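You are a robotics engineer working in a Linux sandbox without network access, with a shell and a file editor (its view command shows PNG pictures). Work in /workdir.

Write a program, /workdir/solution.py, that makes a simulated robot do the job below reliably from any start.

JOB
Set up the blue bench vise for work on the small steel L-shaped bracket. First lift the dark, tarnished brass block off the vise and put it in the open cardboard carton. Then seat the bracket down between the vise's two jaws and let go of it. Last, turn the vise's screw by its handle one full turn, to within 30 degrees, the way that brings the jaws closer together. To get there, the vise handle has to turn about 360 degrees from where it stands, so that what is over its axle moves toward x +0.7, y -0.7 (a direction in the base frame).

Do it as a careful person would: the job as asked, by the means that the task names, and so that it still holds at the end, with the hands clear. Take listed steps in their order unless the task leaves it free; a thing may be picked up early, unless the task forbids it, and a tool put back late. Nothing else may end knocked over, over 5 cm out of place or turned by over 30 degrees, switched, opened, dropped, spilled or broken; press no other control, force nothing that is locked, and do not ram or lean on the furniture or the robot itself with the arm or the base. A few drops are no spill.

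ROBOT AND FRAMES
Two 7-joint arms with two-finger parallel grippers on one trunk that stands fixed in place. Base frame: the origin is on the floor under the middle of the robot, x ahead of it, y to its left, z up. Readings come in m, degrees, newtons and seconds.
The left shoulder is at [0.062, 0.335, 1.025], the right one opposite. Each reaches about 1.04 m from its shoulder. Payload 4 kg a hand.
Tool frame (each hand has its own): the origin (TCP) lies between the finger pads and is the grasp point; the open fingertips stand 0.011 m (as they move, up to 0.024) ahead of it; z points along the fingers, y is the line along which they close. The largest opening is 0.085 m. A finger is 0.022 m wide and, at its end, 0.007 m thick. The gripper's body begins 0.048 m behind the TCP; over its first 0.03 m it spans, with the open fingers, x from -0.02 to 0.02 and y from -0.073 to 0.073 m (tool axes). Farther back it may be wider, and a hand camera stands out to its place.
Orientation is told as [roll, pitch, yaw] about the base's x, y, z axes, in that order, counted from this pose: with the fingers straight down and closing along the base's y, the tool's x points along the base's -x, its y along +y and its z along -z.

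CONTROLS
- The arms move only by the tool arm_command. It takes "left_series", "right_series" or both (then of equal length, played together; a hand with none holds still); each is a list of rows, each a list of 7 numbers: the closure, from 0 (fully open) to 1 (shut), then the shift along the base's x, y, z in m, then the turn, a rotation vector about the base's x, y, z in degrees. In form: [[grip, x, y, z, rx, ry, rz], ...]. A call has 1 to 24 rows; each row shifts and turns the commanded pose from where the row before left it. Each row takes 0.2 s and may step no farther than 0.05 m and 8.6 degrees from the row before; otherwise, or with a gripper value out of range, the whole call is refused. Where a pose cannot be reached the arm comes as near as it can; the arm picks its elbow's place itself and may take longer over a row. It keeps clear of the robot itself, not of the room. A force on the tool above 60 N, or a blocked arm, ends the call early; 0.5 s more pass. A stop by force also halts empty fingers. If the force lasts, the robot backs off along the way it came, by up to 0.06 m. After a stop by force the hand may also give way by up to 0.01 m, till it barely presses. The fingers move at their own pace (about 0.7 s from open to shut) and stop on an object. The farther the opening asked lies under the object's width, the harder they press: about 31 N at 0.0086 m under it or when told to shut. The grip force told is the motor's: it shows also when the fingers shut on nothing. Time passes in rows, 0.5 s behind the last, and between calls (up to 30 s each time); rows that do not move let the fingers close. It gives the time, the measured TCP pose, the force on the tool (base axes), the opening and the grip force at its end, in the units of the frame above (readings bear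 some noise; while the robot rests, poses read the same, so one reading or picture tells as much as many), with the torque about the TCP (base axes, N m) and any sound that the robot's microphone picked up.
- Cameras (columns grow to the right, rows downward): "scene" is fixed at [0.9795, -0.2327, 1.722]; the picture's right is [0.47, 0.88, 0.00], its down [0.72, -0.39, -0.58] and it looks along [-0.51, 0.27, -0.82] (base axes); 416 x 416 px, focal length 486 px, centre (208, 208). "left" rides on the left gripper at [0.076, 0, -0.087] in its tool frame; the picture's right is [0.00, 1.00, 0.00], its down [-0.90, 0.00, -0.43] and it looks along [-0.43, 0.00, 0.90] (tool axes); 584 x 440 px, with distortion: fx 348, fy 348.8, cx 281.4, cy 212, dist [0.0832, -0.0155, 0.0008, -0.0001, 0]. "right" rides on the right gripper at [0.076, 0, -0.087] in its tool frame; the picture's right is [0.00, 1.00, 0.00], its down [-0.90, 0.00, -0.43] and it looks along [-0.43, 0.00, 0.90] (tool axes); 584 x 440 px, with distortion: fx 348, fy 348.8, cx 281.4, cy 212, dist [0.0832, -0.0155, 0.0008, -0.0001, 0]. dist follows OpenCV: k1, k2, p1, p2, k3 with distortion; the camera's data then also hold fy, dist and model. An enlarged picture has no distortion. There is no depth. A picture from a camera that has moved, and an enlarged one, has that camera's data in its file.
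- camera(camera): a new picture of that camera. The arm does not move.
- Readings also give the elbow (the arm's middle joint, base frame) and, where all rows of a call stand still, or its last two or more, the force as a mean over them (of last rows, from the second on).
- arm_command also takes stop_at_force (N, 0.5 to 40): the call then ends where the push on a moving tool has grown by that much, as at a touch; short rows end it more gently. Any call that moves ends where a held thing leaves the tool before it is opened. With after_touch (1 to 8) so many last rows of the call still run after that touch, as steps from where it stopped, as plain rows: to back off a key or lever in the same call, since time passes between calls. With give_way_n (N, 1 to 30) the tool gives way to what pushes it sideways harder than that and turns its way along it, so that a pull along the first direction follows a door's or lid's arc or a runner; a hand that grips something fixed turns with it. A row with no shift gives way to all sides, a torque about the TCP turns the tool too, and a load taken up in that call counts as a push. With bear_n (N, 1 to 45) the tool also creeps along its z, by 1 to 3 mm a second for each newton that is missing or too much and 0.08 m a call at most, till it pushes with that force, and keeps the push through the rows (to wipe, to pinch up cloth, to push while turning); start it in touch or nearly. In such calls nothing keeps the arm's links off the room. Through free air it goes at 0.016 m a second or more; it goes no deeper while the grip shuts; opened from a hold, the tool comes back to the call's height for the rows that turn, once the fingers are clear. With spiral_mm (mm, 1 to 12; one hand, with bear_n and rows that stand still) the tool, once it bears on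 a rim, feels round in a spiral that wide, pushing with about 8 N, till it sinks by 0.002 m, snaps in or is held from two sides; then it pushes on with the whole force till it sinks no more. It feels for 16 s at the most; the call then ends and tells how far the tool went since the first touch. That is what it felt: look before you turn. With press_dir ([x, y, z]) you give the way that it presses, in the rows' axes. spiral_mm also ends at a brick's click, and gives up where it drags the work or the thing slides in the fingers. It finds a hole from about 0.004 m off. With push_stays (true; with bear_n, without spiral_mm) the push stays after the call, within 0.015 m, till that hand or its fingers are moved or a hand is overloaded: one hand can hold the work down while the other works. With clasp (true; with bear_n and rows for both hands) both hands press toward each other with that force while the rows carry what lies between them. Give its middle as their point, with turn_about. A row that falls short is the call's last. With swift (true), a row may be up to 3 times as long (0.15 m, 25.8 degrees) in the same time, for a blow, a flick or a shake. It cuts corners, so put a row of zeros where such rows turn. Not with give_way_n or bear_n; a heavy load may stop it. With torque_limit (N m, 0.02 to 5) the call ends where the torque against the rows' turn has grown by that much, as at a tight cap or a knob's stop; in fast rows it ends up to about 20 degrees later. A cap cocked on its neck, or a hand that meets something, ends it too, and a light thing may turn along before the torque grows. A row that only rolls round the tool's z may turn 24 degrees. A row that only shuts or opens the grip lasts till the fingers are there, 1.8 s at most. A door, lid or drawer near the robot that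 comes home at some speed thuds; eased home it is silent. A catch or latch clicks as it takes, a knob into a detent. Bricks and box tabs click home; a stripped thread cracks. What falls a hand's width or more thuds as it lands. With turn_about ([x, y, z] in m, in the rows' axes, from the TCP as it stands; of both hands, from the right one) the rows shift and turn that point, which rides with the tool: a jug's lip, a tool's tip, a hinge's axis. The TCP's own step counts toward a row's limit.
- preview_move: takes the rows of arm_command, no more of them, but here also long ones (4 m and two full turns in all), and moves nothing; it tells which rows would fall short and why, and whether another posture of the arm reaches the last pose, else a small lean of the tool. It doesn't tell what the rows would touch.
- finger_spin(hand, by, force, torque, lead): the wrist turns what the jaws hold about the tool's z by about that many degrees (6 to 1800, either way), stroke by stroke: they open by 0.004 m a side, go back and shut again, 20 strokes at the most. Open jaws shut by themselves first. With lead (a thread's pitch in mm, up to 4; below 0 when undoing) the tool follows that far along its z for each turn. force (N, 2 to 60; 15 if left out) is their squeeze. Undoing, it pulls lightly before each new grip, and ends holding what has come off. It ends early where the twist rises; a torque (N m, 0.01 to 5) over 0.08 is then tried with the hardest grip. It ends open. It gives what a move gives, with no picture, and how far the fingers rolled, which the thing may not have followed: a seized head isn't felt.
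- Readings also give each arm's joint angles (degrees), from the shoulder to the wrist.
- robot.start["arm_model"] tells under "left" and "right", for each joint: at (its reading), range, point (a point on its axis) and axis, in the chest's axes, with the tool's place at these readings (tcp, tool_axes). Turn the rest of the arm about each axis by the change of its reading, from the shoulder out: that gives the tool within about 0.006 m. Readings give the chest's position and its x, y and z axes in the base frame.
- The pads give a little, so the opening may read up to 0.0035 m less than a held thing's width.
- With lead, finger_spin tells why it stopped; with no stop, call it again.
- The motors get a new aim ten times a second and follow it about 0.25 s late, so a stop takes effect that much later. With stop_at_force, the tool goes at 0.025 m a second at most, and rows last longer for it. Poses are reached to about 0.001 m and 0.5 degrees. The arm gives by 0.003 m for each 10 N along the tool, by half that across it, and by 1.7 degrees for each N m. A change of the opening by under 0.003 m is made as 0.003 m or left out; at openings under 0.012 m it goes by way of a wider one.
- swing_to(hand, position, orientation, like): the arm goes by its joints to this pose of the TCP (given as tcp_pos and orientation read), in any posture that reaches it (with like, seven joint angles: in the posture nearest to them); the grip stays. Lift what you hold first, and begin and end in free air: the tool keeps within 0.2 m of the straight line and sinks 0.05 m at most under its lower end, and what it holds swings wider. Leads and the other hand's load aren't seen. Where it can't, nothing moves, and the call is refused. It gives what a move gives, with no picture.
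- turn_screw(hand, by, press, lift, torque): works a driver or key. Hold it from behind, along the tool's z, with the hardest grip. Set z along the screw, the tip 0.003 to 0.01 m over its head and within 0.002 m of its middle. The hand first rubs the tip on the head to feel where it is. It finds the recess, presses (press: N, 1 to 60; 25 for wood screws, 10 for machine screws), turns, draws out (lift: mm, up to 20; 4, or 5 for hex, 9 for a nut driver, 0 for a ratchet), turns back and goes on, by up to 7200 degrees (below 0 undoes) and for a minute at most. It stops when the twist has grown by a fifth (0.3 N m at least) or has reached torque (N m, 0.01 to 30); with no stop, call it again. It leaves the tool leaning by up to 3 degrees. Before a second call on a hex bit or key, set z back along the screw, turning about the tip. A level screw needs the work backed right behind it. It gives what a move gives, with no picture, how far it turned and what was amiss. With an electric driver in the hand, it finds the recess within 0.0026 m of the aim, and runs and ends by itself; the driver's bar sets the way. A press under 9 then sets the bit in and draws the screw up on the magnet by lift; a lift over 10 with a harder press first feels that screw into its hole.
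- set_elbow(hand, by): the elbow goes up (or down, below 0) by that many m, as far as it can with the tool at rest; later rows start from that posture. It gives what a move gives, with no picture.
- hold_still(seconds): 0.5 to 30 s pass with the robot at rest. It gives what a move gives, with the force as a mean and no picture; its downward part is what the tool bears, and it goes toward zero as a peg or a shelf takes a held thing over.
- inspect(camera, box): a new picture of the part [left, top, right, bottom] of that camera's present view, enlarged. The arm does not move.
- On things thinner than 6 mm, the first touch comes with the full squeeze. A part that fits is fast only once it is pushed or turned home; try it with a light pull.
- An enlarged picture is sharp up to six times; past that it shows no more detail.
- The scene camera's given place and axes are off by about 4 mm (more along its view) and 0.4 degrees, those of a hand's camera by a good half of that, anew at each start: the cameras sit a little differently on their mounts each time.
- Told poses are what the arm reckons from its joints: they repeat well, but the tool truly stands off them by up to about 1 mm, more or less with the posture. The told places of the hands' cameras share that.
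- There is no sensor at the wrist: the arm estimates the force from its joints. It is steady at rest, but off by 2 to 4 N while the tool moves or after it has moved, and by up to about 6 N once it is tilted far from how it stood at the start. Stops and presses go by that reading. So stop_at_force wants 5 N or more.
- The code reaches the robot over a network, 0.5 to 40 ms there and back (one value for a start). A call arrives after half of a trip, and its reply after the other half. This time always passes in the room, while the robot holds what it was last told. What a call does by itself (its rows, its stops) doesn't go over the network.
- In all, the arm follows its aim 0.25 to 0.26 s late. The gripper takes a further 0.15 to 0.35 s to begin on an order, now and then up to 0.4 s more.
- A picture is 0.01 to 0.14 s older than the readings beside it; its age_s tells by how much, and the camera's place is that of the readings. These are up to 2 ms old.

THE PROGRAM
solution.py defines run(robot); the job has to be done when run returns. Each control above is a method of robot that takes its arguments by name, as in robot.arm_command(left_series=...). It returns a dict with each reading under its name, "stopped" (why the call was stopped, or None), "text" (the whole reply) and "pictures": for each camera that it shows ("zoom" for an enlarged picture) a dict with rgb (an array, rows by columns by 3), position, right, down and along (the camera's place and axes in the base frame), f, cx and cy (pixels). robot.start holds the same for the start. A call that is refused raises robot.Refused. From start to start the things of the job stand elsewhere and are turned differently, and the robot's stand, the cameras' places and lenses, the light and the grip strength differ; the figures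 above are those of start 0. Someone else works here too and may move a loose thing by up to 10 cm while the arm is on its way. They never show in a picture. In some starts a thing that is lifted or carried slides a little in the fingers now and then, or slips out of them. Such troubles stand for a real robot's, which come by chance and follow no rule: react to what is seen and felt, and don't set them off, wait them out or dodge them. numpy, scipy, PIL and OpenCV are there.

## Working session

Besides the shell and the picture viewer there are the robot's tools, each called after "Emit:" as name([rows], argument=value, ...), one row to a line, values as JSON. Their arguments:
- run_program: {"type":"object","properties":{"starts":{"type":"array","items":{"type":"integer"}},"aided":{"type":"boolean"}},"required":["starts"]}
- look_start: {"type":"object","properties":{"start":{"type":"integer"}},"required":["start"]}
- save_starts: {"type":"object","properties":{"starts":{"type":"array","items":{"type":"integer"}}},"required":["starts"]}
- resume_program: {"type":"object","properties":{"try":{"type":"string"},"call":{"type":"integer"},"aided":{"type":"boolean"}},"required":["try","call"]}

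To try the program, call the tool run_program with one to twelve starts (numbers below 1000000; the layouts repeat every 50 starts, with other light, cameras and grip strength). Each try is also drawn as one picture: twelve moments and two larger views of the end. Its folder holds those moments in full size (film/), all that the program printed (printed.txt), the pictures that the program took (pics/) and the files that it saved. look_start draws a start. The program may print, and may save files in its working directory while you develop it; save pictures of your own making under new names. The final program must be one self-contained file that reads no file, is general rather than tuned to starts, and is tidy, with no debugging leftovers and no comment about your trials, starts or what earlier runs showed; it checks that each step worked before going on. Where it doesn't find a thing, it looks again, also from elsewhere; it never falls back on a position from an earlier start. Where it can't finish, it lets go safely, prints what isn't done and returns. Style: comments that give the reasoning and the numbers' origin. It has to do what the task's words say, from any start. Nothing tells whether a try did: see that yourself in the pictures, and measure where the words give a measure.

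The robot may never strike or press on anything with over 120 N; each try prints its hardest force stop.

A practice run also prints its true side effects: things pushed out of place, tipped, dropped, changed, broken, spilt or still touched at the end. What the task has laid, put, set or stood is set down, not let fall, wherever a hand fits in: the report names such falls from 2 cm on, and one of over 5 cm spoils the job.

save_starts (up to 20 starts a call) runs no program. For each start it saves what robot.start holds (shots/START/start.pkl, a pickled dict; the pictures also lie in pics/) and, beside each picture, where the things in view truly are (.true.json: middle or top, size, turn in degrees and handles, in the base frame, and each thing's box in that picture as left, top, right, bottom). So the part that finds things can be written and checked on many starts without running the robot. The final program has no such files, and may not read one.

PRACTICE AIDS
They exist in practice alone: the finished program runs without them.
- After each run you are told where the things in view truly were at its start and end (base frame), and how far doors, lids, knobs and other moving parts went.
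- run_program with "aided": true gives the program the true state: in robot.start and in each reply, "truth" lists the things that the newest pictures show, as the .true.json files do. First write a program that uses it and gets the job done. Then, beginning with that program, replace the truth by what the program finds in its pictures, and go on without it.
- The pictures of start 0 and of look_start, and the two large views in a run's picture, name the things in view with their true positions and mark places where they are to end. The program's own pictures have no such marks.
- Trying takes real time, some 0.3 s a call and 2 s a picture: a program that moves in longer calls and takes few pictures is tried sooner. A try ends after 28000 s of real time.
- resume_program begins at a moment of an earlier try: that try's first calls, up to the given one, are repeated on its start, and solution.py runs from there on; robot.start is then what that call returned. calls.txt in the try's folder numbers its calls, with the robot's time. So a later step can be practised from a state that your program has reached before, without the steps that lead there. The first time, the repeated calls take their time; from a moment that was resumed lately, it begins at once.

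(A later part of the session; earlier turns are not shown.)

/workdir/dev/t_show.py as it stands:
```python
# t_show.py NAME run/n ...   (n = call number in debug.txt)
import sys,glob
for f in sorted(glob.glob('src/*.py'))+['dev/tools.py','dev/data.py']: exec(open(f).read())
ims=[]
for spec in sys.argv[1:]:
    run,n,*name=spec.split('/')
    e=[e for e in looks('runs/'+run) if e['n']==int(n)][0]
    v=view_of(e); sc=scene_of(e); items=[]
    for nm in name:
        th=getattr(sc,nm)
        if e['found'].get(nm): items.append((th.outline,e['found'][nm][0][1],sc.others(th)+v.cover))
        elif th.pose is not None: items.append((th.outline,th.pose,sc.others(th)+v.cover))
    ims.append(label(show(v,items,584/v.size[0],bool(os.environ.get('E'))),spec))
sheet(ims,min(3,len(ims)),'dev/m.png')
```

Emit:
run_program(starts=[8,15,23,24,21,32,53,2], aided=true)

```text
start 8: the program ran to its end; ended at 338 s after 142 calls; force stops 0; side effects: none; picture: runs/011_start8/film.png
truly, at the start (base frame, m): tarnished brass manifold middle [0.62, 0.515, 1.014], turned 90.0 degrees; empty pump carton middle [0.261, 0.542, 0.925], turned 114.0 degrees; corner brace middle [0.724, 0.578, 0.902], turned -99.0 degrees; vise jaws top [0.62, 0.515, 0.961], turned 0.0 degrees; vise handle middle [0.636, 0.419, 0.923], turned to 0.0 degrees (shut 0.0, open 2880.0); vise jaw middle [0.62, 0.481, 0.963], slid to 0.0 (shut 0.0, open 0.04)
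truly, at the end (base frame, m): tarnished brass manifold middle [0.258, 0.547, 0.908], turned -74.0 degrees; empty pump carton middle [0.261, 0.542, 0.925], turned 114.0 degrees; corner brace middle [0.62, 0.517, 0.973], turned -180.0 degrees; vise jaws top [0.62, 0.515, 0.961], turned 0.0 degrees; vise handle middle [0.636, 0.419, 0.924], turned to 357.8 degrees (shut 0.0, open 2880.0); pipe wrench middle [0.28, 0.735, 0.905], turned 0.0 degrees; hand vacuum power button middle [-0.041, 0.675, 1.042], slid to -0.0 (shut 0.0, open 0.002); vise jaw middle [0.62, 0.486, 0.963], slid to 0.005 (shut 0.0, open 0.04)
truly, parts that move: vise handle turns from 0 (shut) to 2880 (open) degrees: 0 at the start, 0 to 357.8 on the way, 357.8 at the end; vise jaw slides from 0 (shut) to 40 (open) mm: 0 at the start, 0 to 5 on the way, 5 at the end; hand vacuum power button slides from 0 (shut) to 2 (open) mm: -0 at the start, -0 to -0 on the way, -0 at the end; copper coupling drawer slides from 0 (shut) to 110 (open) mm: 0 at the start, 0 to 0 on the way, 0 at the end; tine cap drawer slides from 0 (shut) to 110 (open) mm: 0 at the start, 0 to 0 on the way, 0 at the end; pipe nipple drawer slides from 0 (shut) to 110 (open) mm: 0 at the start, 0 to 0 on the way, 0 at the end; rack wheel drawer slides from 0 (shut) to 110 (open) mm: 0 at the start, 0 to 0 on the way, 0 at the end
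  !!WRONG block left #30 20 mm 90 deg
Trying again: the block does not lie as it seemed to.
  !!WRONG block left #31 20 mm 90 deg
Trying again: the block does not lie as it seemed to.
Trying again: the block slipped out of the fingers.
Trying again: the block slipped out of the fingers.
Trying again: the block did not touch down where it should.
Trying again: the block did not touch down where it should.
Done: the block is in the carton, the bracket in the vise, and the screw turned.
END real 1279s cpu 130s calls 142 pictures 37 robot 338.5s elbow 1.25 force 13

start 15: the program ran to its end; ended at 309 s after 115 calls; force stops 0; side effects: none; picture: runs/011_start15/film.png
truly, at the start (base frame, m): tarnished brass manifold middle [0.565, -0.62, 1.014], turned 0.0 degrees; empty pump carton middle [0.674, -0.298, 0.925], turned -87.0 degrees; corner brace middle [0.589, -0.545, 0.902], turned -85.0 degrees; vise jaws top [0.565, -0.62, 0.961], turned -90.0 degrees; vise handle middle [0.469, -0.636, 0.923], turned to 0.0 degrees (shut 0.0, open 2880.0); hand vacuum power button middle [0.725, 0.041, 1.042], slid to -0.0 (shut 0.0, open 0.002); vise jaw middle [0.531, -0.62, 0.963], slid to 0.0 (shut 0.0, open 0.04)
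truly, at the end (base frame, m): tarnished brass manifold middle [0.674, -0.3, 0.908], turned 3.0 degrees; empty pump carton middle [0.674, -0.298, 0.925], turned -87.0 degrees; corner brace middle [0.567, -0.622, 0.973], turned -176.0 degrees; vise jaws top [0.565, -0.62, 0.961], turned -90.0 degrees; vise handle middle [0.469, -0.636, 0.922], turned to 363.7 degrees (shut 0.0, open 2880.0); vise jaw middle [0.536, -0.62, 0.963], slid to 0.0051 (shut 0.0, open 0.04)
truly, parts that move: vise handle turns from 0 (shut) to 2880 (open) degrees: 0 at the start, 0 to 363.7 on the way, 363.7 at the end; hand vacuum power button slides from 0 (shut) to 2 (open) mm: -0 at the start, -0 to -0 on the way, -0 at the end; vise jaw slides from 0 (shut) to 40 (open) mm: 0 at the start, 0 to 5.1 on the way, 5.1 at the end; aerator drawer slides from 0 (shut) to 110 (open) mm: 0 at the start, 0 to 0 on the way, 0 at the end; rack wheel drawer slides from 0 (shut) to 110 (open) mm: 0 at the start, 0 to 0 on the way, 0 at the end; brass tee drawer slides from 0 (shut) to 110 (open) mm: -0 at the start, -0 to -0 on the way, -0 at the end; worm clamp drawer slides from 0 (shut) to 110 (open) mm: 0 at the start, 0 to 0 on the way, 0 at the end; copper coupling drawer slides from 0 (shut) to 110 (open) mm: 0 at the start, 0 to 0 on the way, 0 at the end
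  !!MISSED bracket right #52
Trying again: the bracket does not lie as it seemed to.
  !!MISSED bracket right #55
Trying again: the bracket slipped out of the fingers.
Done: the block is in the carton, the bracket in the vise, and the screw turned.
END real 1087s cpu 144s calls 115 pictures 37 robot 309.4s elbow 1.31 force 22

start 23: the program ran to its end; ended at 341 s after 143 calls; force stops 0; side effects: none; picture: runs/011_start23/film.png
truly, at the start (base frame, m): tarnished brass manifold middle [0.838, -0.039, 1.014], turned 45.0 degrees; empty pump carton middle [0.449, 0.36, 0.925], turned 117.0 degrees; corner brace middle [0.81, 0.199, 0.902], turned -43.0 degrees; vise handle middle [0.781, -0.118, 0.923], turned to 0.0 degrees (shut 0.0, open 2880.0)
truly, at the end (base frame, m): tarnished brass manifold middle [0.449, 0.361, 0.908], turned 27.0 degrees; empty pump carton middle [0.449, 0.36, 0.925], turned 117.0 degrees; corner brace middle [0.838, -0.039, 0.973], turned -140.0 degrees; vise jaws top [0.838, -0.039, 0.961], turned -45.0 degrees; vise handle middle [0.781, -0.118, 0.924], turned to 356.4 degrees (shut 0.0, open 2880.0); hand vacuum middle [0.427, 0.598, 0.966], turned -45.0 degrees; coin cell drawer middle [0.594, 0.849, 1.199], slid to 0.0 (shut 0.0, open 0.11); small relay drawer middle [0.594, 0.849, 1.269], slid to -0.0 (shut 0.0, open 0.11); thermostat disc drawer middle [0.522, 0.92, 1.199], slid to 0.0 (shut 0.0, open 0.11); machine screw drawer middle [0.594, 0.849, 1.124], slid to 0.0 (shut 0.0, open 0.11); wood screw drawer middle [0.522, 0.92, 1.124], slid to 0.0 (shut 0.0, open 0.11); penlight cell drawer middle [0.665, 0.777, 1.199], slid to -0.0 (shut 0.0, open 0.11); capacitor drawer middle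 [0.665, 0.777, 1.269], slid to 0.0 (shut 0.0, open 0.11); hex bolt drawer middle [0.665, 0.777, 1.124], slid to -0.0 (shut 0.0, open 0.11); wing nut drawer middle [0.594, 0.849, 1.054], slid to 0.0 (shut 0.0, open 0.11)
truly, parts that move: vise handle turns from 0 (shut) to 2880 (open) degrees: 0 at the start, 0 to 356.4 on the way, 356.4 at the end; coin cell drawer slides from 0 (shut) to 110 (open) mm: 0 at the start, 0 to 0 on the way, 0 at the end; small relay drawer slides from 0 (shut) to 110 (open) mm: -0 at the start, -0 to -0 on the way, -0 at the end; thermostat disc drawer slides from 0 (shut) to 110 (open) mm: 0 at the start, 0 to 0 on the way, 0 at the end; machine screw drawer slides from 0 (shut) to 110 (open) mm: 0 at the start, 0 to 0 on the way, 0 at the end; wood screw drawer slides from 0 (shut) to 110 (open) mm: 0 at the start, 0 to 0 on the way, 0 at the end; penlight cell drawer slides from 0 (shut) to 110 (open) mm: -0 at the start, -0 to -0 on the way, -0 at the end; capacitor drawer slides from 0 (shut) to 110 (open) mm: 0 at the start, 0 to 0 on the way, 0 at the end
Done: the block is in the carton, the bracket in the vise, and the screw turned.
END real 1156s cpu 99s calls 143 pictures 34 robot 341.3s elbow 1.21 force 16

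start 24: the program ran to its end; ended at 1324 s after 457 calls; force stops 0; side effects: none; picture: runs/011_start24/film.png
truly, at the start (base frame, m): tarnished brass manifold middle [0.873, -0.074, 1.014], turned 45.0 degrees; empty pump carton middle [0.743, 0.102, 0.925], turned 108.0 degrees; corner brace middle [0.974, 0.145, 0.902], turned -109.0 degrees; vise jaws top [0.873, -0.074, 0.961], turned -45.0 degrees; vise handle middle [0.817, -0.153, 0.923], turned to 0.0 degrees (shut 0.0, open 2880.0)
truly, at the end (base frame, m): empty pump carton middle [0.738, 0.102, 0.925], turned 111.0 degrees; corner brace middle [0.82, 0.173, 0.897], turned 5.0 degrees; vise jaws top [0.873, -0.074, 0.961], turned -45.0 degrees; vise handle middle [0.817, -0.153, 0.923], turned to 0.0 degrees (shut 0.0, open 2880.0)
truly, parts that move: vise handle turns from 0 (shut) to 2880 (open) degrees: 0 at the start, 0 to 0 on the way, 0 at the end; vise jaw slides from 0 (shut) to 40 (open) mm: 0 at the start, 0 to 0 on the way, 0 at the end; aerator drawer slides from 0 (shut) to 110 (open) mm: 0 at the start, 0 to 0 on the way, 0 at the end; copper coupling drawer slides from 0 (shut) to 110 (open) mm: 0 at the start, 0 to 0 on the way, 0 at the end; tine cap drawer slides from 0 (shut) to 110 (open) mm: 0 at the start, 0 to 0 on the way, 0 at the end; pipe nipple drawer slides from 0 (shut) to 110 (open) mm: 0 at the start, 0 to 0 on the way, 0 at the end; rack wheel drawer slides from 0 (shut) to 110 (open) mm: 0 at the start, 0 to 0 on the way, 0 at the end
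Trying again: the block slipped out of the fingers.
Trying again: the block does not lie as it seemed to.
  !!MISSED block right #47
Trying again: the block does not lie as it seemed to.
  !!MISSED block right #48
  !!MISSED block right #52
  !!MISSED block scene #58
  !!MISSED block right #63
Trying again: the bracket slipped out of the fingers.
Trying again: the bracket slipped out of the fingers.
Stopped: the bracket could not be put in its place. Not done: seat the bracket in the vise; turn the screw.
END real 4779s cpu 684s calls 457 pictures 127 robot 1324.5s elbow 1.17 force 6

start 21: the program ran to its end; ended at 315 s after 131 calls; force stops 0; side effects: none; picture: runs/011_start21/film.png
truly, at the start (base frame, m): tarnished brass manifold middle [0.803, -0.074, 1.014], turned 45.0 degrees; empty pump carton middle [0.599, 0.249, 0.925], turned -24.0 degrees; corner brace middle [0.945, 0.167, 0.902], turned 179.0 degrees; vise jaws top [0.803, -0.074, 0.961], turned -45.0 degrees; vise handle middle [0.746, -0.153, 0.923], turned to 0.0 degrees (shut 0.0, open 2880.0); hand vacuum power button middle [0.449, 0.506, 1.042], slid to -0.0 (shut 0.0, open 0.002)
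truly, at the end (base frame, m): tarnished brass manifold middle [0.592, 0.252, 0.908], turned 66.0 degrees; empty pump carton middle [0.598, 0.249, 0.925], turned -24.0 degrees; corner brace middle [0.803, -0.075, 0.973], turned 45.0 degrees; vise jaws top [0.803, -0.074, 0.961], turned -45.0 degrees; vise handle middle [0.746, -0.153, 0.924], turned to 357.5 degrees (shut 0.0, open 2880.0); hand vacuum power button middle [0.449, 0.506, 1.042], slid to -0.0 (shut 0.0, open 0.002); hand vacuum middle [0.392, 0.563, 0.966], turned -45.0 degrees
truly, parts that move: vise handle turns from 0 (shut) to 2880 (open) degrees: 0 at the start, 0 to 357.5 on the way, 357.5 at the end; hand vacuum power button slides from 0 (shut) to 2 (open) mm: -0 at the start, -0 to -0 on the way, -0 at the end; vise jaw slides from 0 (shut) to 40 (open) mm: 0 at the start, 0 to 5 on the way, 5 at the end; pipe nipple drawer slides from 0 (shut) to 110 (open) mm: 0 at the start, 0 to 0 on the way, 0 at the end; aerator drawer slides from 0 (shut) to 110 (open) mm: 0 at the start, 0 to 0 on the way, 0 at the end; copper cap drawer slides from 0 (shut) to 110 (open) mm: -0 at the start, -0 to -0 on the way, -0 at the end; rack wheel drawer slides from 0 (shut) to 110 (open) mm: 0 at the start, 0 to 0 on the way, 0 at the end; copper coupling drawer slides from 0 (shut) to 110 (open) mm: 0 at the start, 0 to 0 on the way, 0 at the end
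  !!MISSED bracket right #23
  !!MISSED bracket right #28
Done: the block is in the carton, the bracket in the vise, and the screw turned.
END real 1171s cpu 99s calls 131 pictures 38 robot 315.0s elbow 1.16 force 17

start 32: the program ran to its end; ended at 381 s after 150 calls; force stops 0; side effects: none; picture: runs/011_start32/film.png
truly, at the start (base frame, m): tarnished brass manifold middle [0.803, -0.004, 1.014], turned 45.0 degrees; empty pump carton middle [0.614, 0.288, 0.925], turned -148.0 degrees; corner brace middle [0.88, 0.355, 0.902], turned 18.0 degrees; vise jaws top [0.803, -0.004, 0.961], turned -45.0 degrees; vise handle middle [0.746, -0.083, 0.923], turned to 0.0 degrees (shut 0.0, open 2880.0)
truly, at the end (base frame, m): tarnished brass manifold middle [0.614, 0.288, 0.908], turned -58.0 degrees; empty pump carton middle [0.614, 0.288, 0.925], turned -148.0 degrees; corner brace middle [0.799, -0.005, 0.973], turned -137.0 degrees; vise jaws top [0.803, -0.004, 0.961], turned -45.0 degrees; vise handle middle [0.746, -0.082, 0.924], turned to 355.0 degrees (shut 0.0, open 2880.0); hand vacuum middle [0.392, 0.633, 0.966], turned -45.0 degrees; coin cell drawer middle [0.559, 0.884, 1.199], slid to 0.0 (shut 0.0, open 0.11); small relay drawer middle [0.559, 0.884, 1.269], slid to -0.0 (shut 0.0, open 0.11); penlight cell drawer middle [0.63, 0.813, 1.199], slid to -0.0 (shut 0.0, open 0.11); machine screw drawer middle [0.559, 0.884, 1.124], slid to 0.0 (shut 0.0, open 0.11); capacitor drawer middle [0.63, 0.813, 1.269], slid to 0.0 (shut 0.0, open 0.11); thermostat disc drawer middle [0.487, 0.956, 1.199], slid to 0.0 (shut 0.0, open 0.11); lever connector drawer middle [0.559, 0.884, 1.339], slid to -0.0 (shut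 0.0, open 0.11); plug fuse drawer middle [0.487, 0.956, 1.269], slid to 0.0 (shut 0.0, open 0.11); hex bolt drawer middle [0.63, 0.813, 1.124], slid to -0.0 (shut 0.0, open 0.11); cable clip drawer middle [0.63, 0.813, 1.339], slid to -0.0 (shut 0.0, open 0.11)
truly, parts that move: vise handle turns from 0 (shut) to 2880 (open) degrees: 0 at the start, 0 to 355 on the way, 355 at the end; coin cell drawer slides from 0 (shut) to 110 (open) mm: 0 at the start, 0 to 0 on the way, 0 at the end; small relay drawer slides from 0 (shut) to 110 (open) mm: -0 at the start, -0 to -0 on the way, -0 at the end; penlight cell drawer slides from 0 (shut) to 110 (open) mm: -0 at the start, -0 to -0 on the way, -0 at the end; machine screw drawer slides from 0 (shut) to 110 (open) mm: 0 at the start, 0 to 0 on the way, 0 at the end; capacitor drawer slides from 0 (shut) to 110 (open) mm: 0 at the start, 0 to 0 on the way, 0 at the end; thermostat disc drawer slides from 0 (shut) to 110 (open) mm: 0 at the start, 0 to 0 on the way, 0 at the end; lever connector drawer slides from 0 (shut) to 110 (open) mm: -0 at the start, -0 to -0 on the way, -0 at the end
  !!MISSED bracket left #23
  !!MISSED bracket left #28
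Done: the block is in the carton, the bracket in the vise, and the screw turned.
END real 1424s cpu 134s calls 150 pictures 43 robot 381.2s elbow 1.19 force 14

start 53: the program ran to its end; ended at 238 s after 108 calls; force stops 0; side effects: none; picture: runs/011_start53/film.png
truly, at the start (base frame, m): tarnished brass manifold middle [0.62, 0.515, 1.014], turned 90.0 degrees; empty pump carton middle [0.206, 0.536, 0.925], turned 32.0 degrees; corner brace middle [0.429, 0.57, 0.902], turned -24.0 degrees; vise jaws top [0.62, 0.515, 0.961], turned 0.0 degrees; vise handle middle [0.636, 0.419, 0.923], turned to 0.0 degrees (shut 0.0, open 2880.0); vise jaw middle [0.62, 0.481, 0.963], slid to 0.0 (shut 0.0, open 0.04); pipe wrench middle [0.28, 0.735, 0.905], turned 0.0 degrees
truly, at the end (base frame, m): tarnished brass manifold middle [0.21, 0.541, 0.908], turned -58.0 degrees; empty pump carton middle [0.206, 0.536, 0.925], turned 32.0 degrees; corner brace middle [0.621, 0.515, 0.973], turned 95.0 degrees; vise jaws top [0.62, 0.515, 0.961], turned 0.0 degrees; vise handle middle [0.636, 0.419, 0.923], turned to 358.4 degrees (shut 0.0, open 2880.0); pipe wrench middle [0.28, 0.735, 0.905], turned 0.0 degrees; vise jaw middle [0.62, 0.486, 0.963], slid to 0.005 (shut 0.0, open 0.04)
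truly, parts that move: vise handle turns from 0 (shut) to 2880 (open) degrees: 0 at the start, 0 to 358.4 on the way, 358.4 at the end; vise jaw slides from 0 (shut) to 40 (open) mm: 0 at the start, 0 to 5 on the way, 5 at the end; pipe nipple drawer slides from 0 (shut) to 110 (open) mm: 0 at the start, 0 to 0 on the way, 0 at the end; aerator drawer slides from 0 (shut) to 110 (open) mm: 0 at the start, 0 to 0 on the way, 0 at the end; tine cap drawer slides from 0 (shut) to 110 (open) mm: 0 at the start, 0 to 0 on the way, 0 at the end; rack wheel drawer slides from 0 (shut) to 110 (open) mm: 0 at the start, 0 to 0 on the way, 0 at the end; water heater dial turns from 0 (shut) to 240 (open) degrees: 120 at the start, 120 to 120 on the way, 120 at the end
Trying again: the bracket slipped out of the fingers.
Done: the block is in the carton, the bracket in the vise, and the screw turned.
END real 888s cpu 67s calls 108 pictures 28 robot 237.6s elbow 1.26 force 18

start 2: the program ran to its end; ended at 374 s after 153 calls; force stops 0; side effects: none; picture: runs/011_start2/film.png
truly, at the start (base frame, m): tarnished brass manifold middle [0.767, -0.039, 1.014], turned 45.0 degrees; empty pump carton middle [0.57, 0.267, 0.925], turned -47.0 degrees; corner brace middle [0.66, 0.104, 0.902], turned 49.0 degrees; vise jaws top [0.767, -0.039, 0.961], turned -45.0 degrees; vise handle middle [0.711, -0.118, 0.923], turned to 0.0 degrees (shut 0.0, open 2880.0); vise jaw middle [0.743, -0.063, 0.963], slid to 0.0 (shut 0.0, open 0.04)
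truly, at the end (base frame, m): tarnished brass manifold middle [0.573, 0.266, 0.908], turned 43.0 degrees; empty pump carton middle [0.57, 0.267, 0.925], turned -47.0 degrees; corner brace middle [0.768, -0.039, 0.973], turned -138.0 degrees; vise jaws top [0.767, -0.039, 0.961], turned -45.0 degrees; vise handle middle [0.711, -0.118, 0.924], turned to 357.3 degrees (shut 0.0, open 2880.0)
truly, parts that move: vise handle turns from 0 (shut) to 2880 (open) degrees: 0 at the start, 0 to 357.3 on the way, 357.3 at the end; vise jaw slides from 0 (shut) to 40 (open) mm: 0 at the start, 0 to 5 on the way, 5 at the end; rack wheel drawer slides from 0 (shut) to 110 (open) mm: 0 at the start, 0 to 0 on the way, 0 at the end; copper cap drawer slides from 0 (shut) to 110 (open) mm: -0 at the start, -0 to -0 on the way, -0 at the end; tine cap drawer slides from 0 (shut) to 110 (open) mm: 0 at the start, 0 to 0 on the way, 0 at the end
  !!MISSED bracket right #23
Trying again: the fingers did not close on the bracket as planned.
Trying again: the bracket slipped out of the fingers.
Done: the block is in the carton, the bracket in the vise, and the screw turned.
END real 1283s cpu 118s calls 153 pictures 43 robot 374.2s elbow 1.24 force 17
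```

```bash
cd /workdir; for r in runs/011_*; do echo == $r; grep -B2 "slipped out" $r/debug.txt | grep -v "^--" | grep -v Trying | cut -c1-150; done; grep -h "left the" runs/011_start8/calls.txt | head -3 | cut -c1-600
```

```text
== runs/011_start15
   #68 r n1 g1.00  t202.6 p[ 601.1 -543.7  919.7] w1.9 F[ 0.5  1.2 -1. ] q[-39  48 -45  70  40  75  89] e1.31  
   #69 r n7 g1.00 S20 t205.7 p[ 601.  -543.2  980.8] w0.0 F[ 0.  -0.1  0.1] q[-39  45 -46  63  38  83  92] e1.32 stopped in row 7 (right hand): the he
== runs/011_start2
   #104 r n1 g1.00  t267.2 p[681.9 151.1 927.2] w2.0 F[-1.1 -0.2 -1. ] q[ 21  60 -33  43  15  57  29] e1.24  
   #105 r n7 g1.00 S20 t269.0 p[681.3 151.4 962.3] w0.0 F[-0.2  0.3 -1.4] q[ 22  59 -33  39  15  62  29] e1.25 stopped in row 5 (right hand): the held
== runs/011_start21
== runs/011_start23
== runs/011_start24
   #35 r n1 g1.00  t86.9 p[ 870.2  -78.3 1033.9] w28.0 F[-0.7  1.   0.1] q[  1  60 -36  32  12  54  30] e1.24  
   #36 r n7 g1.00 S20 t89.5 p[ 855.4  -91.8 1086.4] w0.0 F[ 0.2  0.7 -1.1] q[  0  56 -37  30  12  60  30] e1.26 stopped in row 7 (right hand): the hel
   #243 l n1 g1.00  t719.1 p[869.8 152.3 922.4] w14.0 F[-2.4  0.5 -2.1] q[-10  70 -56  38  29  54  38] e1.17  
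   #244 l n6 g1.00 S20 t720.7 p[870.3 151.9 954.9] w0.0 F[-0.8  0.  -1.7] q[ -9  68 -56  34  28  58  39] e1.18 stopped in row 4 (left hand): the held 
  placing 1s l w14 c1.7 lean20@44 tilt14 deep4 detour 0.96
   #429 l n19 g1.00  t1241.6 p[ 664.1  209.1 1079.1] w0.0 F[-0.1  1.3 -1. ] q[  19   44   -2   38   19   97 -105] e1.33 stopped in row 5 (left hand): 
== runs/011_start32
== runs/011_start53
  picked w2.0
   #61 l n22 g1.00  t134.2 p[ 433.7  581.3 1059.9] w0.0 F[-2.1  0.6 -1.2] q[-60  24 -41  79  16  82  44] e1.41 stopped in row 4 (left hand): the held 
== runs/011_start8
  picked w28.0
   #46 l n19 g1.00  t121.7 p[ 466.2  524.9 1082.5] w0.0 F[-1.5  1.1 -0.6] q[-27  22  -9  74  10  88  58] e1.42 stopped in row 9 (left hand): the held 
  picked w28.0
   #60 l n15 g1.00  t153.1 p[ 397.   557.7 1020.3] w0.0 F[3.1 0.5 0.2] q[-31   8   5 104  -2  58   0] e1.44 stopped in row 7 (left hand): the held thi
```

```bash
cd /workdir; grep -vE "^   #|^  advance" runs/011_start24/debug.txt | cut -c1-170 | sed -n '8,125p'
```

```text
  search bracket in #20 right zoom 1.8s 0.63 err [-146.5 -260.8   64.5] [91.5 20.9 49.5] tilt0 up [1. 0. 0.]
  search bracket in #21 right zoom 1.2s 0.97 err [ 2.1 -1.7 -1. ] [ 0.   0.  -0.1] tilt0 up [0. 0. 1.]
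  search carton in #24 right 2.4s 0.66 err [ 0.7 -1.6 -1. ] [ 0.   0.  -0.5] tilt0 up [0. 0. 1.]
  search block in #27 right 1.3s 0.67 err [ 1.4 -1.7 -1. ] [ 0.   0.  -0.6] tilt0 up [0. 0. 1.]
  search block in #28 right zoom 1.4s 0.87 err [ 1.3 -1.8 -1. ] [ 0.   0.  -0.3] tilt0 up [0. 0. 1.]
  plan 5s [] r w28 c1.1 lean43@87 tilt1 deep30 | r w28 c2.8 lean30@63 tilt13 deep30 |
  plan 5s ['source'] l w28 c0.5 lean26@41 tilt0 deep21 | l w28 c1.0 lean20@62 tilt6 deep21 |
  plan 6s ['afterwards'] r w28 c0.7 lean49@89 tilt1 deep36 | r w28 c2.4 lean45@72 tilt7 deep36 |
  search block in #31 right 0.9s 0.95 err [ 1.3 -1.4 -1. ] [ 0.   0.  -0.1] tilt0 up [0. 0. 1.]
Trying again: the block slipped out of the fingers.
  search block in #39 right 0.9s 0.77 err [ 1.8 -1.5 -0. ] [ 0.   0.  -1.2] tilt20 up [0. 0. 1.]
  search block in #40 right zoom 1.0s 0.81 err [ 1.7 -1.6 -0. ] [ 0.   0.  -2.1] tilt20 up [0. 0. 1.]
  plan 3s [] r w28 c1.9 lean47@104 tilt3 deep32 | r w28 c3.3 lean32@63 tilt15 deep32 |
  plan 4s ['source'] l w28 c0.7 lean26@48 tilt0 deep21 | l w28 c0.7 lean22@63 tilt4 deep21 |
  plan 4s ['afterwards'] r w28 c1.2 lean54@106 tilt2 deep35 | r w28 c2.8 lean46@69 tilt9 deep35 |
  search block in #43 right 0.9s 0.61 err [ -8.  -18.3  21. ] [-82.3  36.4  -1.3] tilt20 up [0. 1. 0.]
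  search block in #43 right LEAN 3.8s 0.64 err [-1.1 -8.3 23.5] [-57.8  25.4  -1.5] tilt20 up [-0.   0.9  0.5]
Trying again: the block does not lie as it seemed to.
  search block in #44 right 1.0s 0.63 err [ -8.  -18.4  21. ] [-81.9  37.2  -2.2] tilt20 up [0. 1. 0.]
  search block in #44 right LEAN 3.7s 0.59 err [ 0.7  0.4 21.9] [-41.8  22.8  -2.5] tilt20 up [0.1 0.7 0.7]
  plan 5s [] r w28 c55.4 lean34@34 tilt8 deep8 | r w28 c16.5 lean73@118 tilt21 deep8 |
  plan 4s ['source'] l w28 c0.7 lean23@38 tilt2 deep19 | l w28 c0.7 lean19@61 tilt4 deep19 |
  plan 6s ['afterwards'] r w28 c0.7 lean55@19 tilt0 deep21 | r w28 c12.9 lean75@117 tilt15 deep21 |
  search block in #47 right 1.0s 0.37 err [-21.6   7.1  -0. ] [ 0.  0. 35.] tilt20 up [0. 0. 1.]
  search block in #47 right LEAN 3.8s 0.70 err [-45.6   7.   17. ] [ 35.8 -55.   54.9] tilt20 up [-0.5  0.4  0.8]
  !!MISSED block right #47
Trying again: the block does not lie as it seemed to.
  search block in #48 right 1.0s 0.37 err [-19.8   4.4  -0. ] [ 0.  0. 39.] tilt20 up [0. 0. 1.]
  search block in #48 right LEAN 4.0s 0.71 err [-45.4   7.   17.1] [ 35.3 -52.5  56.1] tilt20 up [-0.5  0.4  0.8]
  !!MISSED block right #48
  search block in #51 right 1.0s 0.62 err [-0.4 -2.6 -0. ] [0.  0.  0.3] tilt20 up [0. 0. 1.]
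  search block in #52 right zoom 1.0s 0.53 err [-0.3 -2.9 -0. ] [0.  0.  0.1] tilt20 up [0. 0. 1.]
  search block in #52 right zoom LEAN 3.7s 0.63 err [-2.7 -3.9 10.9] [-17.4   8.2  -1.1] tilt20 up [0.  0.3 0.9]
  !!MISSED block right #52
  search block in #56 scene 0.8s 0.41 err [ 7.9 -1.9 -0. ] [ 0.   0.  20.7] tilt20 up [0. 0. 1.]
  search block in #57 scene zoom 0.8s 0.41 err [-27.9  44.2  -0. ] [ 0.   0.  66.9] tilt20 up [0. 0. 1.]
  search block in #58 scene zoom 0.9s 0.39 err [-28.1  44.   -0. ] [ 0.   0.  66.9] tilt20 up [0. 0. 1.]
  !!MISSED block scene #58
  search block in #62 right 1.0s 0.65 err [-0.4 -4.5 -0. ] [0.  0.  1.6] tilt20 up [0. 0. 1.]
  search block in #63 right zoom 0.9s 0.50 err [ 1.3 -3.6 -0. ] [0.  0.  5.6] tilt20 up [0. 0. 1.]
  search block in #63 right zoom LEAN 3.1s 0.70 err [-3.4 -3.9 15.4] [-26.7  11.4  -3.2] tilt20 up [-0.   0.5  0.9]
  !!MISSED block right #63
  search block in #66 right 1.1s 0.57 err [-0.   0.8 -0. ] [ 0.   0.  -0.2] tilt20 up [0. 0. 1.]
  search block in #67 right zoom 1.1s 0.59 err [ 5.3 -0.9 -0. ] [0. 0. 2.] tilt20 up [0. 0. 1.]
  search block in #67 right zoom LEAN 3.6s 0.69 err [-7.2 -8.7 23.5] [ 74.8 -34.8   4.1] tilt20 up [0.1 1.  0.1]
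  plan 5s [] r w28 c3.3 lean49@103 tilt6 deep34 | r w28 c3.5 lean33@63 tilt16 deep34 |
  plan 6s ['source'] l w28 c0.7 lean21@46 tilt0 deep18 | l w28 c0.6 lean18@56 tilt4 deep18 |
  plan 7s ['afterwards'] l w70 c0.6 lean47@23 tilt0 deep17 | l w70 c8.1 lean37@88 tilt10 deep17 |
  search block in #70 right 1.2s 0.59 err [-0.4 -1.1 -0. ] [ 0.   0.  -1.7] tilt20 up [0. 0. 1.]
  search block in #70 right LEAN 4.2s 0.62 err [-0.3 -0.2 10.7] [-17.1   8.2  -1.1] tilt20 up [0.  0.3 0.9]
  picked w28.0
  in hand block err [ 0.4  0.5 -6.4] [-4.6 14.7  0.3] tilt29 up [-0.   0.3  1. ] moved [-4.5 -0.   9. ] [-0.  0. -0.]
  search carton in #78 right 2.5s 0.50 err [ 0.7 -0.  -1. ] [ 0.   0.  -0.6] tilt0 up [0. 0. 1.]
  confirm carton True 0.73 err [ 0.9 -0.2 -1. ] [ 0.   0.  -0.5] tilt0 up [0. 0. 1.]
  placing 1s r w28 c2.4 lean36@63 tilt12 deep25 detour 0.07
  search block in #85 right 1.0s 0.85 err [-0.1 -1.8 -5. ] [0.  0.  0.7] tilt0 up [0. 0. 1.]
  search block in #86 right zoom 1.1s 0.93 err [-0.1 -2.  -5. ] [0.  0.  0.3] tilt0 up [0. 0. 1.]
  search carton in #85 right 2.5s 0.70 err [ 1.  -1.8 -1. ] [0.  0.  0.3] tilt0 up [0. 0. 1.]
  confirm carton True 0.68 err [ 1.8 -1.8 -1. ] [ 0.   0.  -0.5] tilt0 up [0. 0. 1.]
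  search bracket in #89 right 3.4s 0.83 err [ 1.9 -0.7 -1. ] [ 0.   0.  -1.3] tilt0 up [0. 0. 1.]
  search bracket in #90 right zoom 1.1s 0.94 err [ 1.4 -0.8 -1. ] [ 0.   0.  -0.4] tilt0 up [0. 0. 1.]
  plan 6s [] l w14 c3.0 lean54@23 tilt2 deep9 | l w14 c47.6 lean49@0 tilt5 deep9 |
  plan 6s ['source'] r w2 c3.0 lean43@66 tilt2 deep8 | r w2 c2.3 lean36@67 tilt13 deep8 |
  plan 8s ['afterwards'] l w14 c0.8 lean51@25 tilt0 deep12 | l w14 c3.8 lean43@-18 tilt11 deep12 |
  search bracket in #98 left 2.6s 0.84 err [-1.   2.5 -1. ] [ 0.  0. -1.] tilt0 up [0. 0. 1.]
  search bracket in #99 left zoom 1.4s 0.96 err [-0.7  2.3 -1. ] [ 0.   0.  -0.7] tilt0 up [0. 0. 1.]
  picked w14.0
  in hand bracket err [ 1.2  1.1 -9.5] [ 4.6 -6.1 -0.5] tilt7 up [0.1 0.  1. ] moved [-10.5   0.   13.5] [ 0.  6. -0.]
  placing 1s l w14 c0.4 lean45@-7 tilt1 deep-2 detour 0.39
  in hand bracket err [ -0.2   0.8 -10.5] [ 0.5 -0.7  0.2] tilt6 up [ 0. -0.  1.] moved [ 0.  0. -0.] [ 0. -0. -0.]
  placing 1s l w14 c0.4 lean45@-6 tilt1 deep-2 detour 0.01
  search bracket in #117 left 1.9s 0.77 err [-0.6  0.8 -1. ] [ 0.   0.  -0.2] tilt0 up [0. 0. 1.]
  search bracket in #118 left zoom 1.2s 0.93 err [-0.4  0.9 -1. ] [ 0.   0.  -0.3] tilt0 up [0. 0. 1.]
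  plan 6s [] l w2 c4.8 lean37@70 tilt7 deep8 | l w2 c5.5 lean45@31 tilt22 deep8 |
  plan 7s ['source'] r w2 c2.9 lean44@64 tilt0 deep8 | r w2 c2.8 lean37@70 tilt12 deep8 |
  plan 9s ['afterwards'] l w14 c0.8 lean41@-7 tilt0 deep12 | l w14 c3.0 lean42@-16 tilt3 deep12 |
  search bracket in #121 left 2.0s 0.83 err [-0.5  0.7 -1. ] [0.  0.  0.5] tilt0 up [0. 0. 1.]
  search bracket in #122 left zoom 1.3s 0.90 err [-0.4  0.8 -1. ] [0.  0.  0.5] tilt0 up [0. 0. 1.]
  picked w14.0
  in hand bracket err [ 0.2  0.2 -2.3] [ 1.2 -3.4 -0.3] tilt4 up [ 0.1 -0.   1. ] moved [0.  0.  1.5] [ 0. -0. -0.]
  placing 1s l w14 c0.5 lean42@-3 tilt1 deep10 detour 0.36
  in hand bracket err [-1.3  1.6 -9.3] [-0.1 -1.  -0.6] tilt1 up [ 0. -0.  1.] moved [-6.  -0.   4.5] [ 0. -0.  0.]
  placing 1s l w14 c0.4 lean42@-2 tilt1 deep6 detour 0.07
  search bracket in #140 left 2.0s 0.84 err [-0.5  0.8 -1. ] [0.  0.  0.3] tilt0 up [0. 0. 1.]
  search bracket in #141 left zoom 1.2s 0.91 err [-0.3  1.1 -1. ] [ 0.   0.  -0.5] tilt0 up [0. 0. 1.]
  plan 7s [] l w2 c7.3 lean38@69 tilt8 deep8 | l w2 c6.3 lean46@29 tilt22 deep8 |
  plan 7s ['source'] r w2 c2.9 lean43@65 tilt1 deep8 | r w2 c2.9 lean37@87 tilt6 deep8 |
  plan 9s ['afterwards'] l w14 c0.6 lean39@-2 tilt0 deep12 | l w14 c10.5 lean38@100 tilt8 deep12 |
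  search bracket in #144 left 2.2s 0.81 err [-0.6  0.5 -1. ] [0.  0.  0.7] tilt0 up [0. 0. 1.]
  search bracket in #145 left zoom 1.2s 0.91 err [-0.4  0.9 -1. ] [ 0.   0.  -0.1] tilt0 up [0. 0. 1.]
  picked w14.0
  in hand bracket err [ 0.3 -0.8 -5.7] [-9.9 -3.6 -1.2] tilt8 up [-0.1  0.1  1. ] moved [-3.  -0.   4.5] [-0. -6.  0.]
  placing 1s l w14 c0.3 lean42@64 tilt2 deep6 detour 1.26
  in hand bracket err [-0.4  0.5 -9.2] [-1.3  2.2 -0.1] tilt3 up [-0.  0.  1.] moved [-1.5  0.   1.5] [-0.  0.  0.]
  placing 1s l w14 c0.3 lean42@64 tilt2 deep4 detour 0.02
  search bracket in #163 left 3.0s 0.87 err [-1.3  1.  -1. ] [0.  0.  0.4] tilt0 up [0. 0. 1.]
  search bracket in #164 left zoom 1.2s 0.91 err [-1.3  1.2 -1. ] [0.  0.  0.1] tilt0 up [0. 0. 1.]
  plan 7s [] r w14 c5.8 lean40@70 tilt5 deep4 | r w14 c4.5 lean47@90 tilt7 deep4 |
  plan 7s ['source'] r w2 c3.0 lean44@62 tilt0 deep8 | r w2 c2.7 lean38@68 tilt11 deep8 |
  plan 9s ['afterwards'] l w14 c0.5 lean39@62 tilt1 deep12 | l w14 c3.1 lean42@-17 tilt5 deep12 |
  search bracket in #167 left 2.9s 0.65 err [-0.5  2.  -1. ] [-30.   84.8   0.8] tilt0 up [0. 0. 1.]
  search bracket in #168 left zoom 1.1s 0.90 err [-1.4  1.6 -1. ] [0.  0.  0.2] tilt0 up [0. 0. 1.]
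  picked w14.0
  in hand bracket err [-0.5  1.3  4.8] [-12.   -9.5  -1.1] tilt15 up [ 0.1 -0.3  1. ] moved [-4.5 -0.   4.5] [-0. 12. -0.]
  placing 1s l w14 c0.5 lean31@20 tilt4 deep10 detour 0.59
  in hand bracket err [-1.1 -0.1  0.2] [-1.4 -3.3 -0.4] tilt5 up [ 0.  -0.1  1. ] moved [-3.  -0.   4.5] [-0.  0.  0.]
  placing 1s l w14 c0.4 lean31@20 tilt3 deep6 detour 0.06
  search bracket in #186 left 2.6s 0.65 err [-0.4  1.5 -1. ] [ 0.   0.  -0.3] tilt0 up [0. 0. 1.]
  search bracket in #187 left zoom 1.3s 0.95 err [-0.8  1.5 -1. ] [0.  0.  0.2] tilt0 up [0. 0. 1.]
  plan 6s [] l w14 c20.0 lean37@13 tilt4 deep1 | l w14 c7.3 lean58@54 tilt22 deep1 |
  plan 7s ['source'] r w2 c3.1 lean48@61 tilt1 deep8 | r w2 c3.0 lean37@70 tilt15 deep8 |
  plan 9s ['afterwards'] l w14 c1.5 lean30@13 tilt4 deep9 | l w14 c2.5 lean38@-7 tilt14 deep9 |
  search bracket in #190 left 2.6s 0.66 err [-2.5  2.1 -1. ] [0.  0.  1.2] tilt0 up [0. 0. 1.]
  search bracket in #191 left zoom 1.2s 0.96 err [-0.8  1.5 -1. ] [0.  0.  0.6] tilt0 up [0. 0. 1.]
  picked w14.0
  in hand bracket err [-0.7  1.8  0.1] [ -1.8 -13.7  -0.4] tilt13 up [ 0.2 -0.1  1. ] moved [ 0. -0. -0.] [ 0.  0. -0.]
  placing 1s l w14 c0.4 lean32@16 tilt3 deep9 detour 0.53
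  in hand bracket err [-1.3  0.5  1.9] [-1.2 -2.6  0.3] tilt3 up [ 0. -0.  1.] moved [ 3. -0. -3.] [ 0.  0. -0.]
```

```bash
cd /workdir; export OMP_NUM_THREADS=1; cut -c1-165 runs/011_start8/debug.txt | sed -n '/search block in #2[0-9]/,/search bracket in #1/p' | grep -vE "n1 g|search carton" | head -75; python dev/t_show.py 011_start8/30/block 011_start24/40/block 011_start24/43/block 011_start24/47/block 011_start24/52/block 011_start15/52/bracket
```

```text
  search block in #26 left 1.1s 0.84 err [-1.2 -0.  -1.7] [0. 0. 0.] tilt0 up [0. 0. 1.]
  search block in #27 left zoom 1.2s 0.94 err [-1.4  0.2 -1.7] [0. 0. 0.] tilt0 up [0. 0. 1.]
  plan 5s [] l w28 c0.0 lean3@-72 tilt1 deep15 | l w28 c0.2 lean2@-150 tilt0 deep15 |
   #29 l n10 g0.00  t64.6 p[ 618.9  519.3 1093.1] w85.1 F[ 2.2  1.1 -0.1] q[-17  42   9  36  -9 102 -68] e1.34  
  search block in #30 left 1.4s 0.59 err [ -1.    3.8 -19.7] [-90.    2.8  -2.8] tilt0 up [0. 1. 0.]
  !!WRONG block left #30 20 mm 90 deg
Trying again: the block does not lie as it seemed to.
  search block in #31 left 1.3s 0.58 err [ -0.9   4.2 -19.7] [-90.    2.7  -2.7] tilt0 up [0. 1. 0.]
  search block in #31 left LEAN 5.6s 0.52 err [-0.2  3.   2.3] [-6.  -1.9  0.5] tilt0 up [-0.   0.1  1. ]
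  !!WRONG block left #31 20 mm 90 deg
  plan 7s [] l w28 c7.4 lean46@-76 tilt7 deep7 | l w28 c6.3 lean27@115 tilt18 deep7 |
  plan 6s ['source'] l w28 c0.0 lean9@-163 tilt0 deep15 | l w28 c0.2 lean9@-158 tilt0 deep15 |
  plan 7s ['afterwards'] l w28 c0.6 lean10@-80 tilt2 deep18 | l w28 c1.3 lean75@95 tilt5 deep18 |
   #33 l n24 g0.00  t99.1 p[ 618.7  521.5 1088.9] w85.1 F[ 0.1 -0.2  0.8] q[-31  46 -25  32   8 105  99] e1.32  
   #34 l n3 g0.00  t100.2 p[ 619.2  521.2 1087.9] w85.1 F[ 0.3 -0.5 -0.3] q[-31  46 -26  33   8 104 107] e1.32  
  search block in #35 left 1.1s 0.93 err [ 0.4  0.6 -1.7] [0.  0.  0.1] tilt0 up [0. 0. 1.]
Trying again: the block does not lie as it seemed to.
  search block in #36 left 1.0s 0.93 err [ 0.2  0.6 -1.7] [0.  0.  0.1] tilt0 up [0. 0. 1.]
  plan 4s [] l w28 c0.1 lean14@90 tilt0 deep16 | l w28 c0.2 lean14@-156 tilt0 deep16 |
   #38 l n7 g0.00  t109.0 p[ 619.4  509.5 1097.1] w85.1 F[-0.9  0.6  0. ] q[-18  39 -17  44  24  96  97] e1.35  
  search block in #39 left 1.0s 0.90 err [ 0.4  1.  -1.7] [0. 0. 0.] tilt0 up [0. 0. 1.]
   #42 l n12 g0.46 S7 t115.1 p[ 620.9  509.6 1034.9] w46.4 F[ 2.1  0.1 -0.6] q[-18  39 -17  56  25  86  93] e1.35  
  advance short 1.1
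   #44 l n7 g1.00 S20 t119.3 p[ 621.1  510.  1096.1] w28.0 F[ 1.2 -0.7 -6. ] q[-17  39 -17  44  25  96  97] e1.35  
  picked w28.0
   #46 l n19 g1.00  t121.7 p[ 466.2  524.9 1082.5] w0.0 F[-1.5  1.1 -0.6] q[-27  22  -9  74  10  88  58] e1.42 stopped in row 9 (left hand): the held thing left the 
Trying again: the block slipped out of the fingers.
   #47 l n4 g1.00 S20 t123.4 p[ 466.   525.  1113.4] w0.0 F[ 0.8 -0.7 -3.2] q[-27  21  -9  69  10  94  59] e1.42  
  search block in #49 left 0.7s 0.86 err [-0.5  1.7 -1.7] [ 0.   0.  -0.3] tilt0 up [0. 0. 1.]
  search block in #50 left zoom 0.8s 0.96 err [-0.5  1.6 -1.7] [ 0.   0.  -0.4] tilt0 up [0. 0. 1.]
  plan 5s [] l w28 c0.0 lean10@43 tilt0 deep14 | l w28 c0.6 lean10@13 tilt2 deep14 |
   #52 l n19 g0.00  t136.4 p[509.9 569.3 985.8] w85.1 F[ 2.9 -1.1 -0.6] q[-23  23   5  89   1  58 -18] e1.41  
  search block in #53 left 1.0s 0.79 err [-1.5 -0.1 -1.7] [ 0.   0.  -0.2] tilt0 up [0. 0. 1.]
  search block in #53 left LEAN 3.7s 0.74 err [-0.3  1.9  5.7] [ 9.1 -8.8  1.5] tilt0 up [0.  0.2 1. ]
   #56 l n13 g0.46 S7 t146.3 p[510.2 568.  925.9] w46.4 F[1.5 0.8 0.3] q[-23  27   5  96   1  48 -19] e1.40  
  advance short 0.7
   #58 l n6 g1.00 S20 t151.0 p[510.4 567.4 986.4] w28.0 F[ 1.2  1.  -3.3] q[-23  23   5  90   1  58 -18] e1.41  
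  picked w28.0
   #60 l n15 g1.00  t153.1 p[ 397.   557.7 1020.3] w0.0 F[3.1 0.5 0.2] q[-31   8   5 104  -2  58   0] e1.44 stopped in row 7 (left hand): the held thing left the too
Trying again: the block slipped out of the fingers.
   #61 l n4 g1.00 S20 t154.8 p[ 396.9  557.8 1050.6] w0.0 F[ 1.5  0.  -0.9] q[-30   7   5 100  -2  64   0] e1.44  
  search block in #63 left 1.2s 0.67 err [-0.7  1.5 -1.7] [0.  0.  1.7] tilt0 up [0. 0. 1.]
  search block in #64 left zoom 1.0s 0.93 err [-0.8  0.6 -1.7] [0.  0.  0.2] tilt0 up [0. 0. 1.]
  plan 6s [] l w28 c0.0 lean12@-141 tilt0 deep16 | l w28 c0.2 lean12@-157 tilt0 deep16 |
   #66 l n8 g0.00  t166.9 p[443.8 563.7 984.9] w85.1 F[ 2.7  1.4 -0.4] q[-29  30   5  78  -4  83  -4] e1.39  
  search block in #67 left 1.0s 0.68 err [-2.   0.2 -1.7] [ 0.   0.  -0.8] tilt0 up [0. 0. 1.]
  search block in #67 left LEAN 3.6s 0.57 err [-1.8  0.2 -1.6] [-0.2 -0.3 -0.4] tilt0 up [-0. -0.  1.]
   #70 l n12 g0.46 S7 t176.5 p[443.  563.7 925.4] w46.4 F[ 0.2  1.8 -0.3] q[-29  34   5  84  -4  74  -3] e1.37  
  advance short 0.3
   #72 l n7 g1.00 S20 t181.2 p[443.1 563.  986. ] w28.0 F[-0.6  0.2 -4.6] q[-29  30   5  78  -4  84  -3] e1.39  
  picked w28.0
   #74 l n12 g1.00  t184.3 p[ 264.1  544.3 1017.5] w28.0 F[-0.3  0.  -4. ] q[-37   9   6 104   3  79  19] e1.44  
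  in hand block err [-5.3 -2.7 -8.5] [0.1 0.1 0.4] tilt1 up [-0. -0.  1.] moved [-1.5  0.  13.5] [-0. -0. -0.]
  confirm carton True 0.46 err [-0.9 -0.4 -1.7] [ 0.   0.  -0.4] tilt0 up [0. 0. 1.]
  placing 1s l w28 c0.2 lean12@-157 tilt0 deep2 detour 0.06
   #77 l n17 g1.00 S7 t190.0 p[ 270.3  546.3 1002.2] w28.0 F[-0.7  0.4 -3.7] q[-37  10   7 105   3  76  19] e1.44 stopped in row 8 (left hand): the force on the tool
  advance short 51.9
   #78 l n3 g1.00 S20 t191.7 p[ 269.6  545.2 1032.2] w28.0 F[ 0.3  0.9 -5.3] q[-36   8   7 101   3  81  18] e1.44  
Trying again: the block did not touch down where it should.
  placing 1s l w28 c1.0 lean13@-134 tilt5 deep2 detour 0.14
   #80 l n9 g1.00  t195.0 p[ 277.6  526.7 1031.1] w28.0 F[ 1.5  1.8 -2. ] q[-37   9   7 101  -2  83  22] e1.44  
  in hand block err [-5.4 -3.1 -7.8] [-4.4 -2.2 -0.6] tilt5 up [0.1 0.  1. ] moved [ 0. -0. -0.] [-0.  0.  0.]
  confirm carton True 0.52 err [-0.9  1.8 -1.7] [ 0.   0.  -0.4] tilt0 up [0. 0. 1.]
  placing 1s l w28 c1.1 lean13@-133 tilt5 deep2 detour 0.01
   #83 l n17 g1.00 S7 t200.8 p[ 277.9  528.1 1002.1] w28.0 F[ 0.3  0.5 -3.5] q[-37  11   8 104  -2  78  23] e1.44 stopped in row 8 (left hand): the force on the tool
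  advance short 50.8
   #84 l n4 g1.00 S20 t202.5 p[ 278.2  528.  1032.7] w28.0 F[ 0.4  0.7 -4.7] q[-37   9   8 101  -2  83  21] e1.44  
Trying again: the block did not touch down where it should.
  placing 1s l w28 c0.3 lean7@-75 tilt5 deep2 detour 1.00
   #86 l n15 g1.00  t207.0 p[ 259.9  545.  1034.4] w28.0 F[ 2.   1.2 -2.8] q[-38   2  16 107  -6  75 -49] e1.45  
  in hand block err [ 1.3 -4.2 -7. ] [-1.  -0.4 -0.4] tilt7 up [ 0. -0.  1.] moved [ 1.5 -0.  -1.5] [-0. -6. -0.]
  confirm carton True 0.52 err [-0.8 -1.  -1.7] [ 0.   0.  -0.4] tilt0 up [0. 0. 1.]
  placing 1s l w28 c0.2 lean1@-74 tilt4 deep1 detour 0.07
   #89 l n17 g1.00 S7 t214.9 p[258.9 544.  952.2] w28.0 F[ 1.9 -0.4 -4.3] q[-36   5  14 120  -3  56 -54] e1.44  
  advance short 0.7
```

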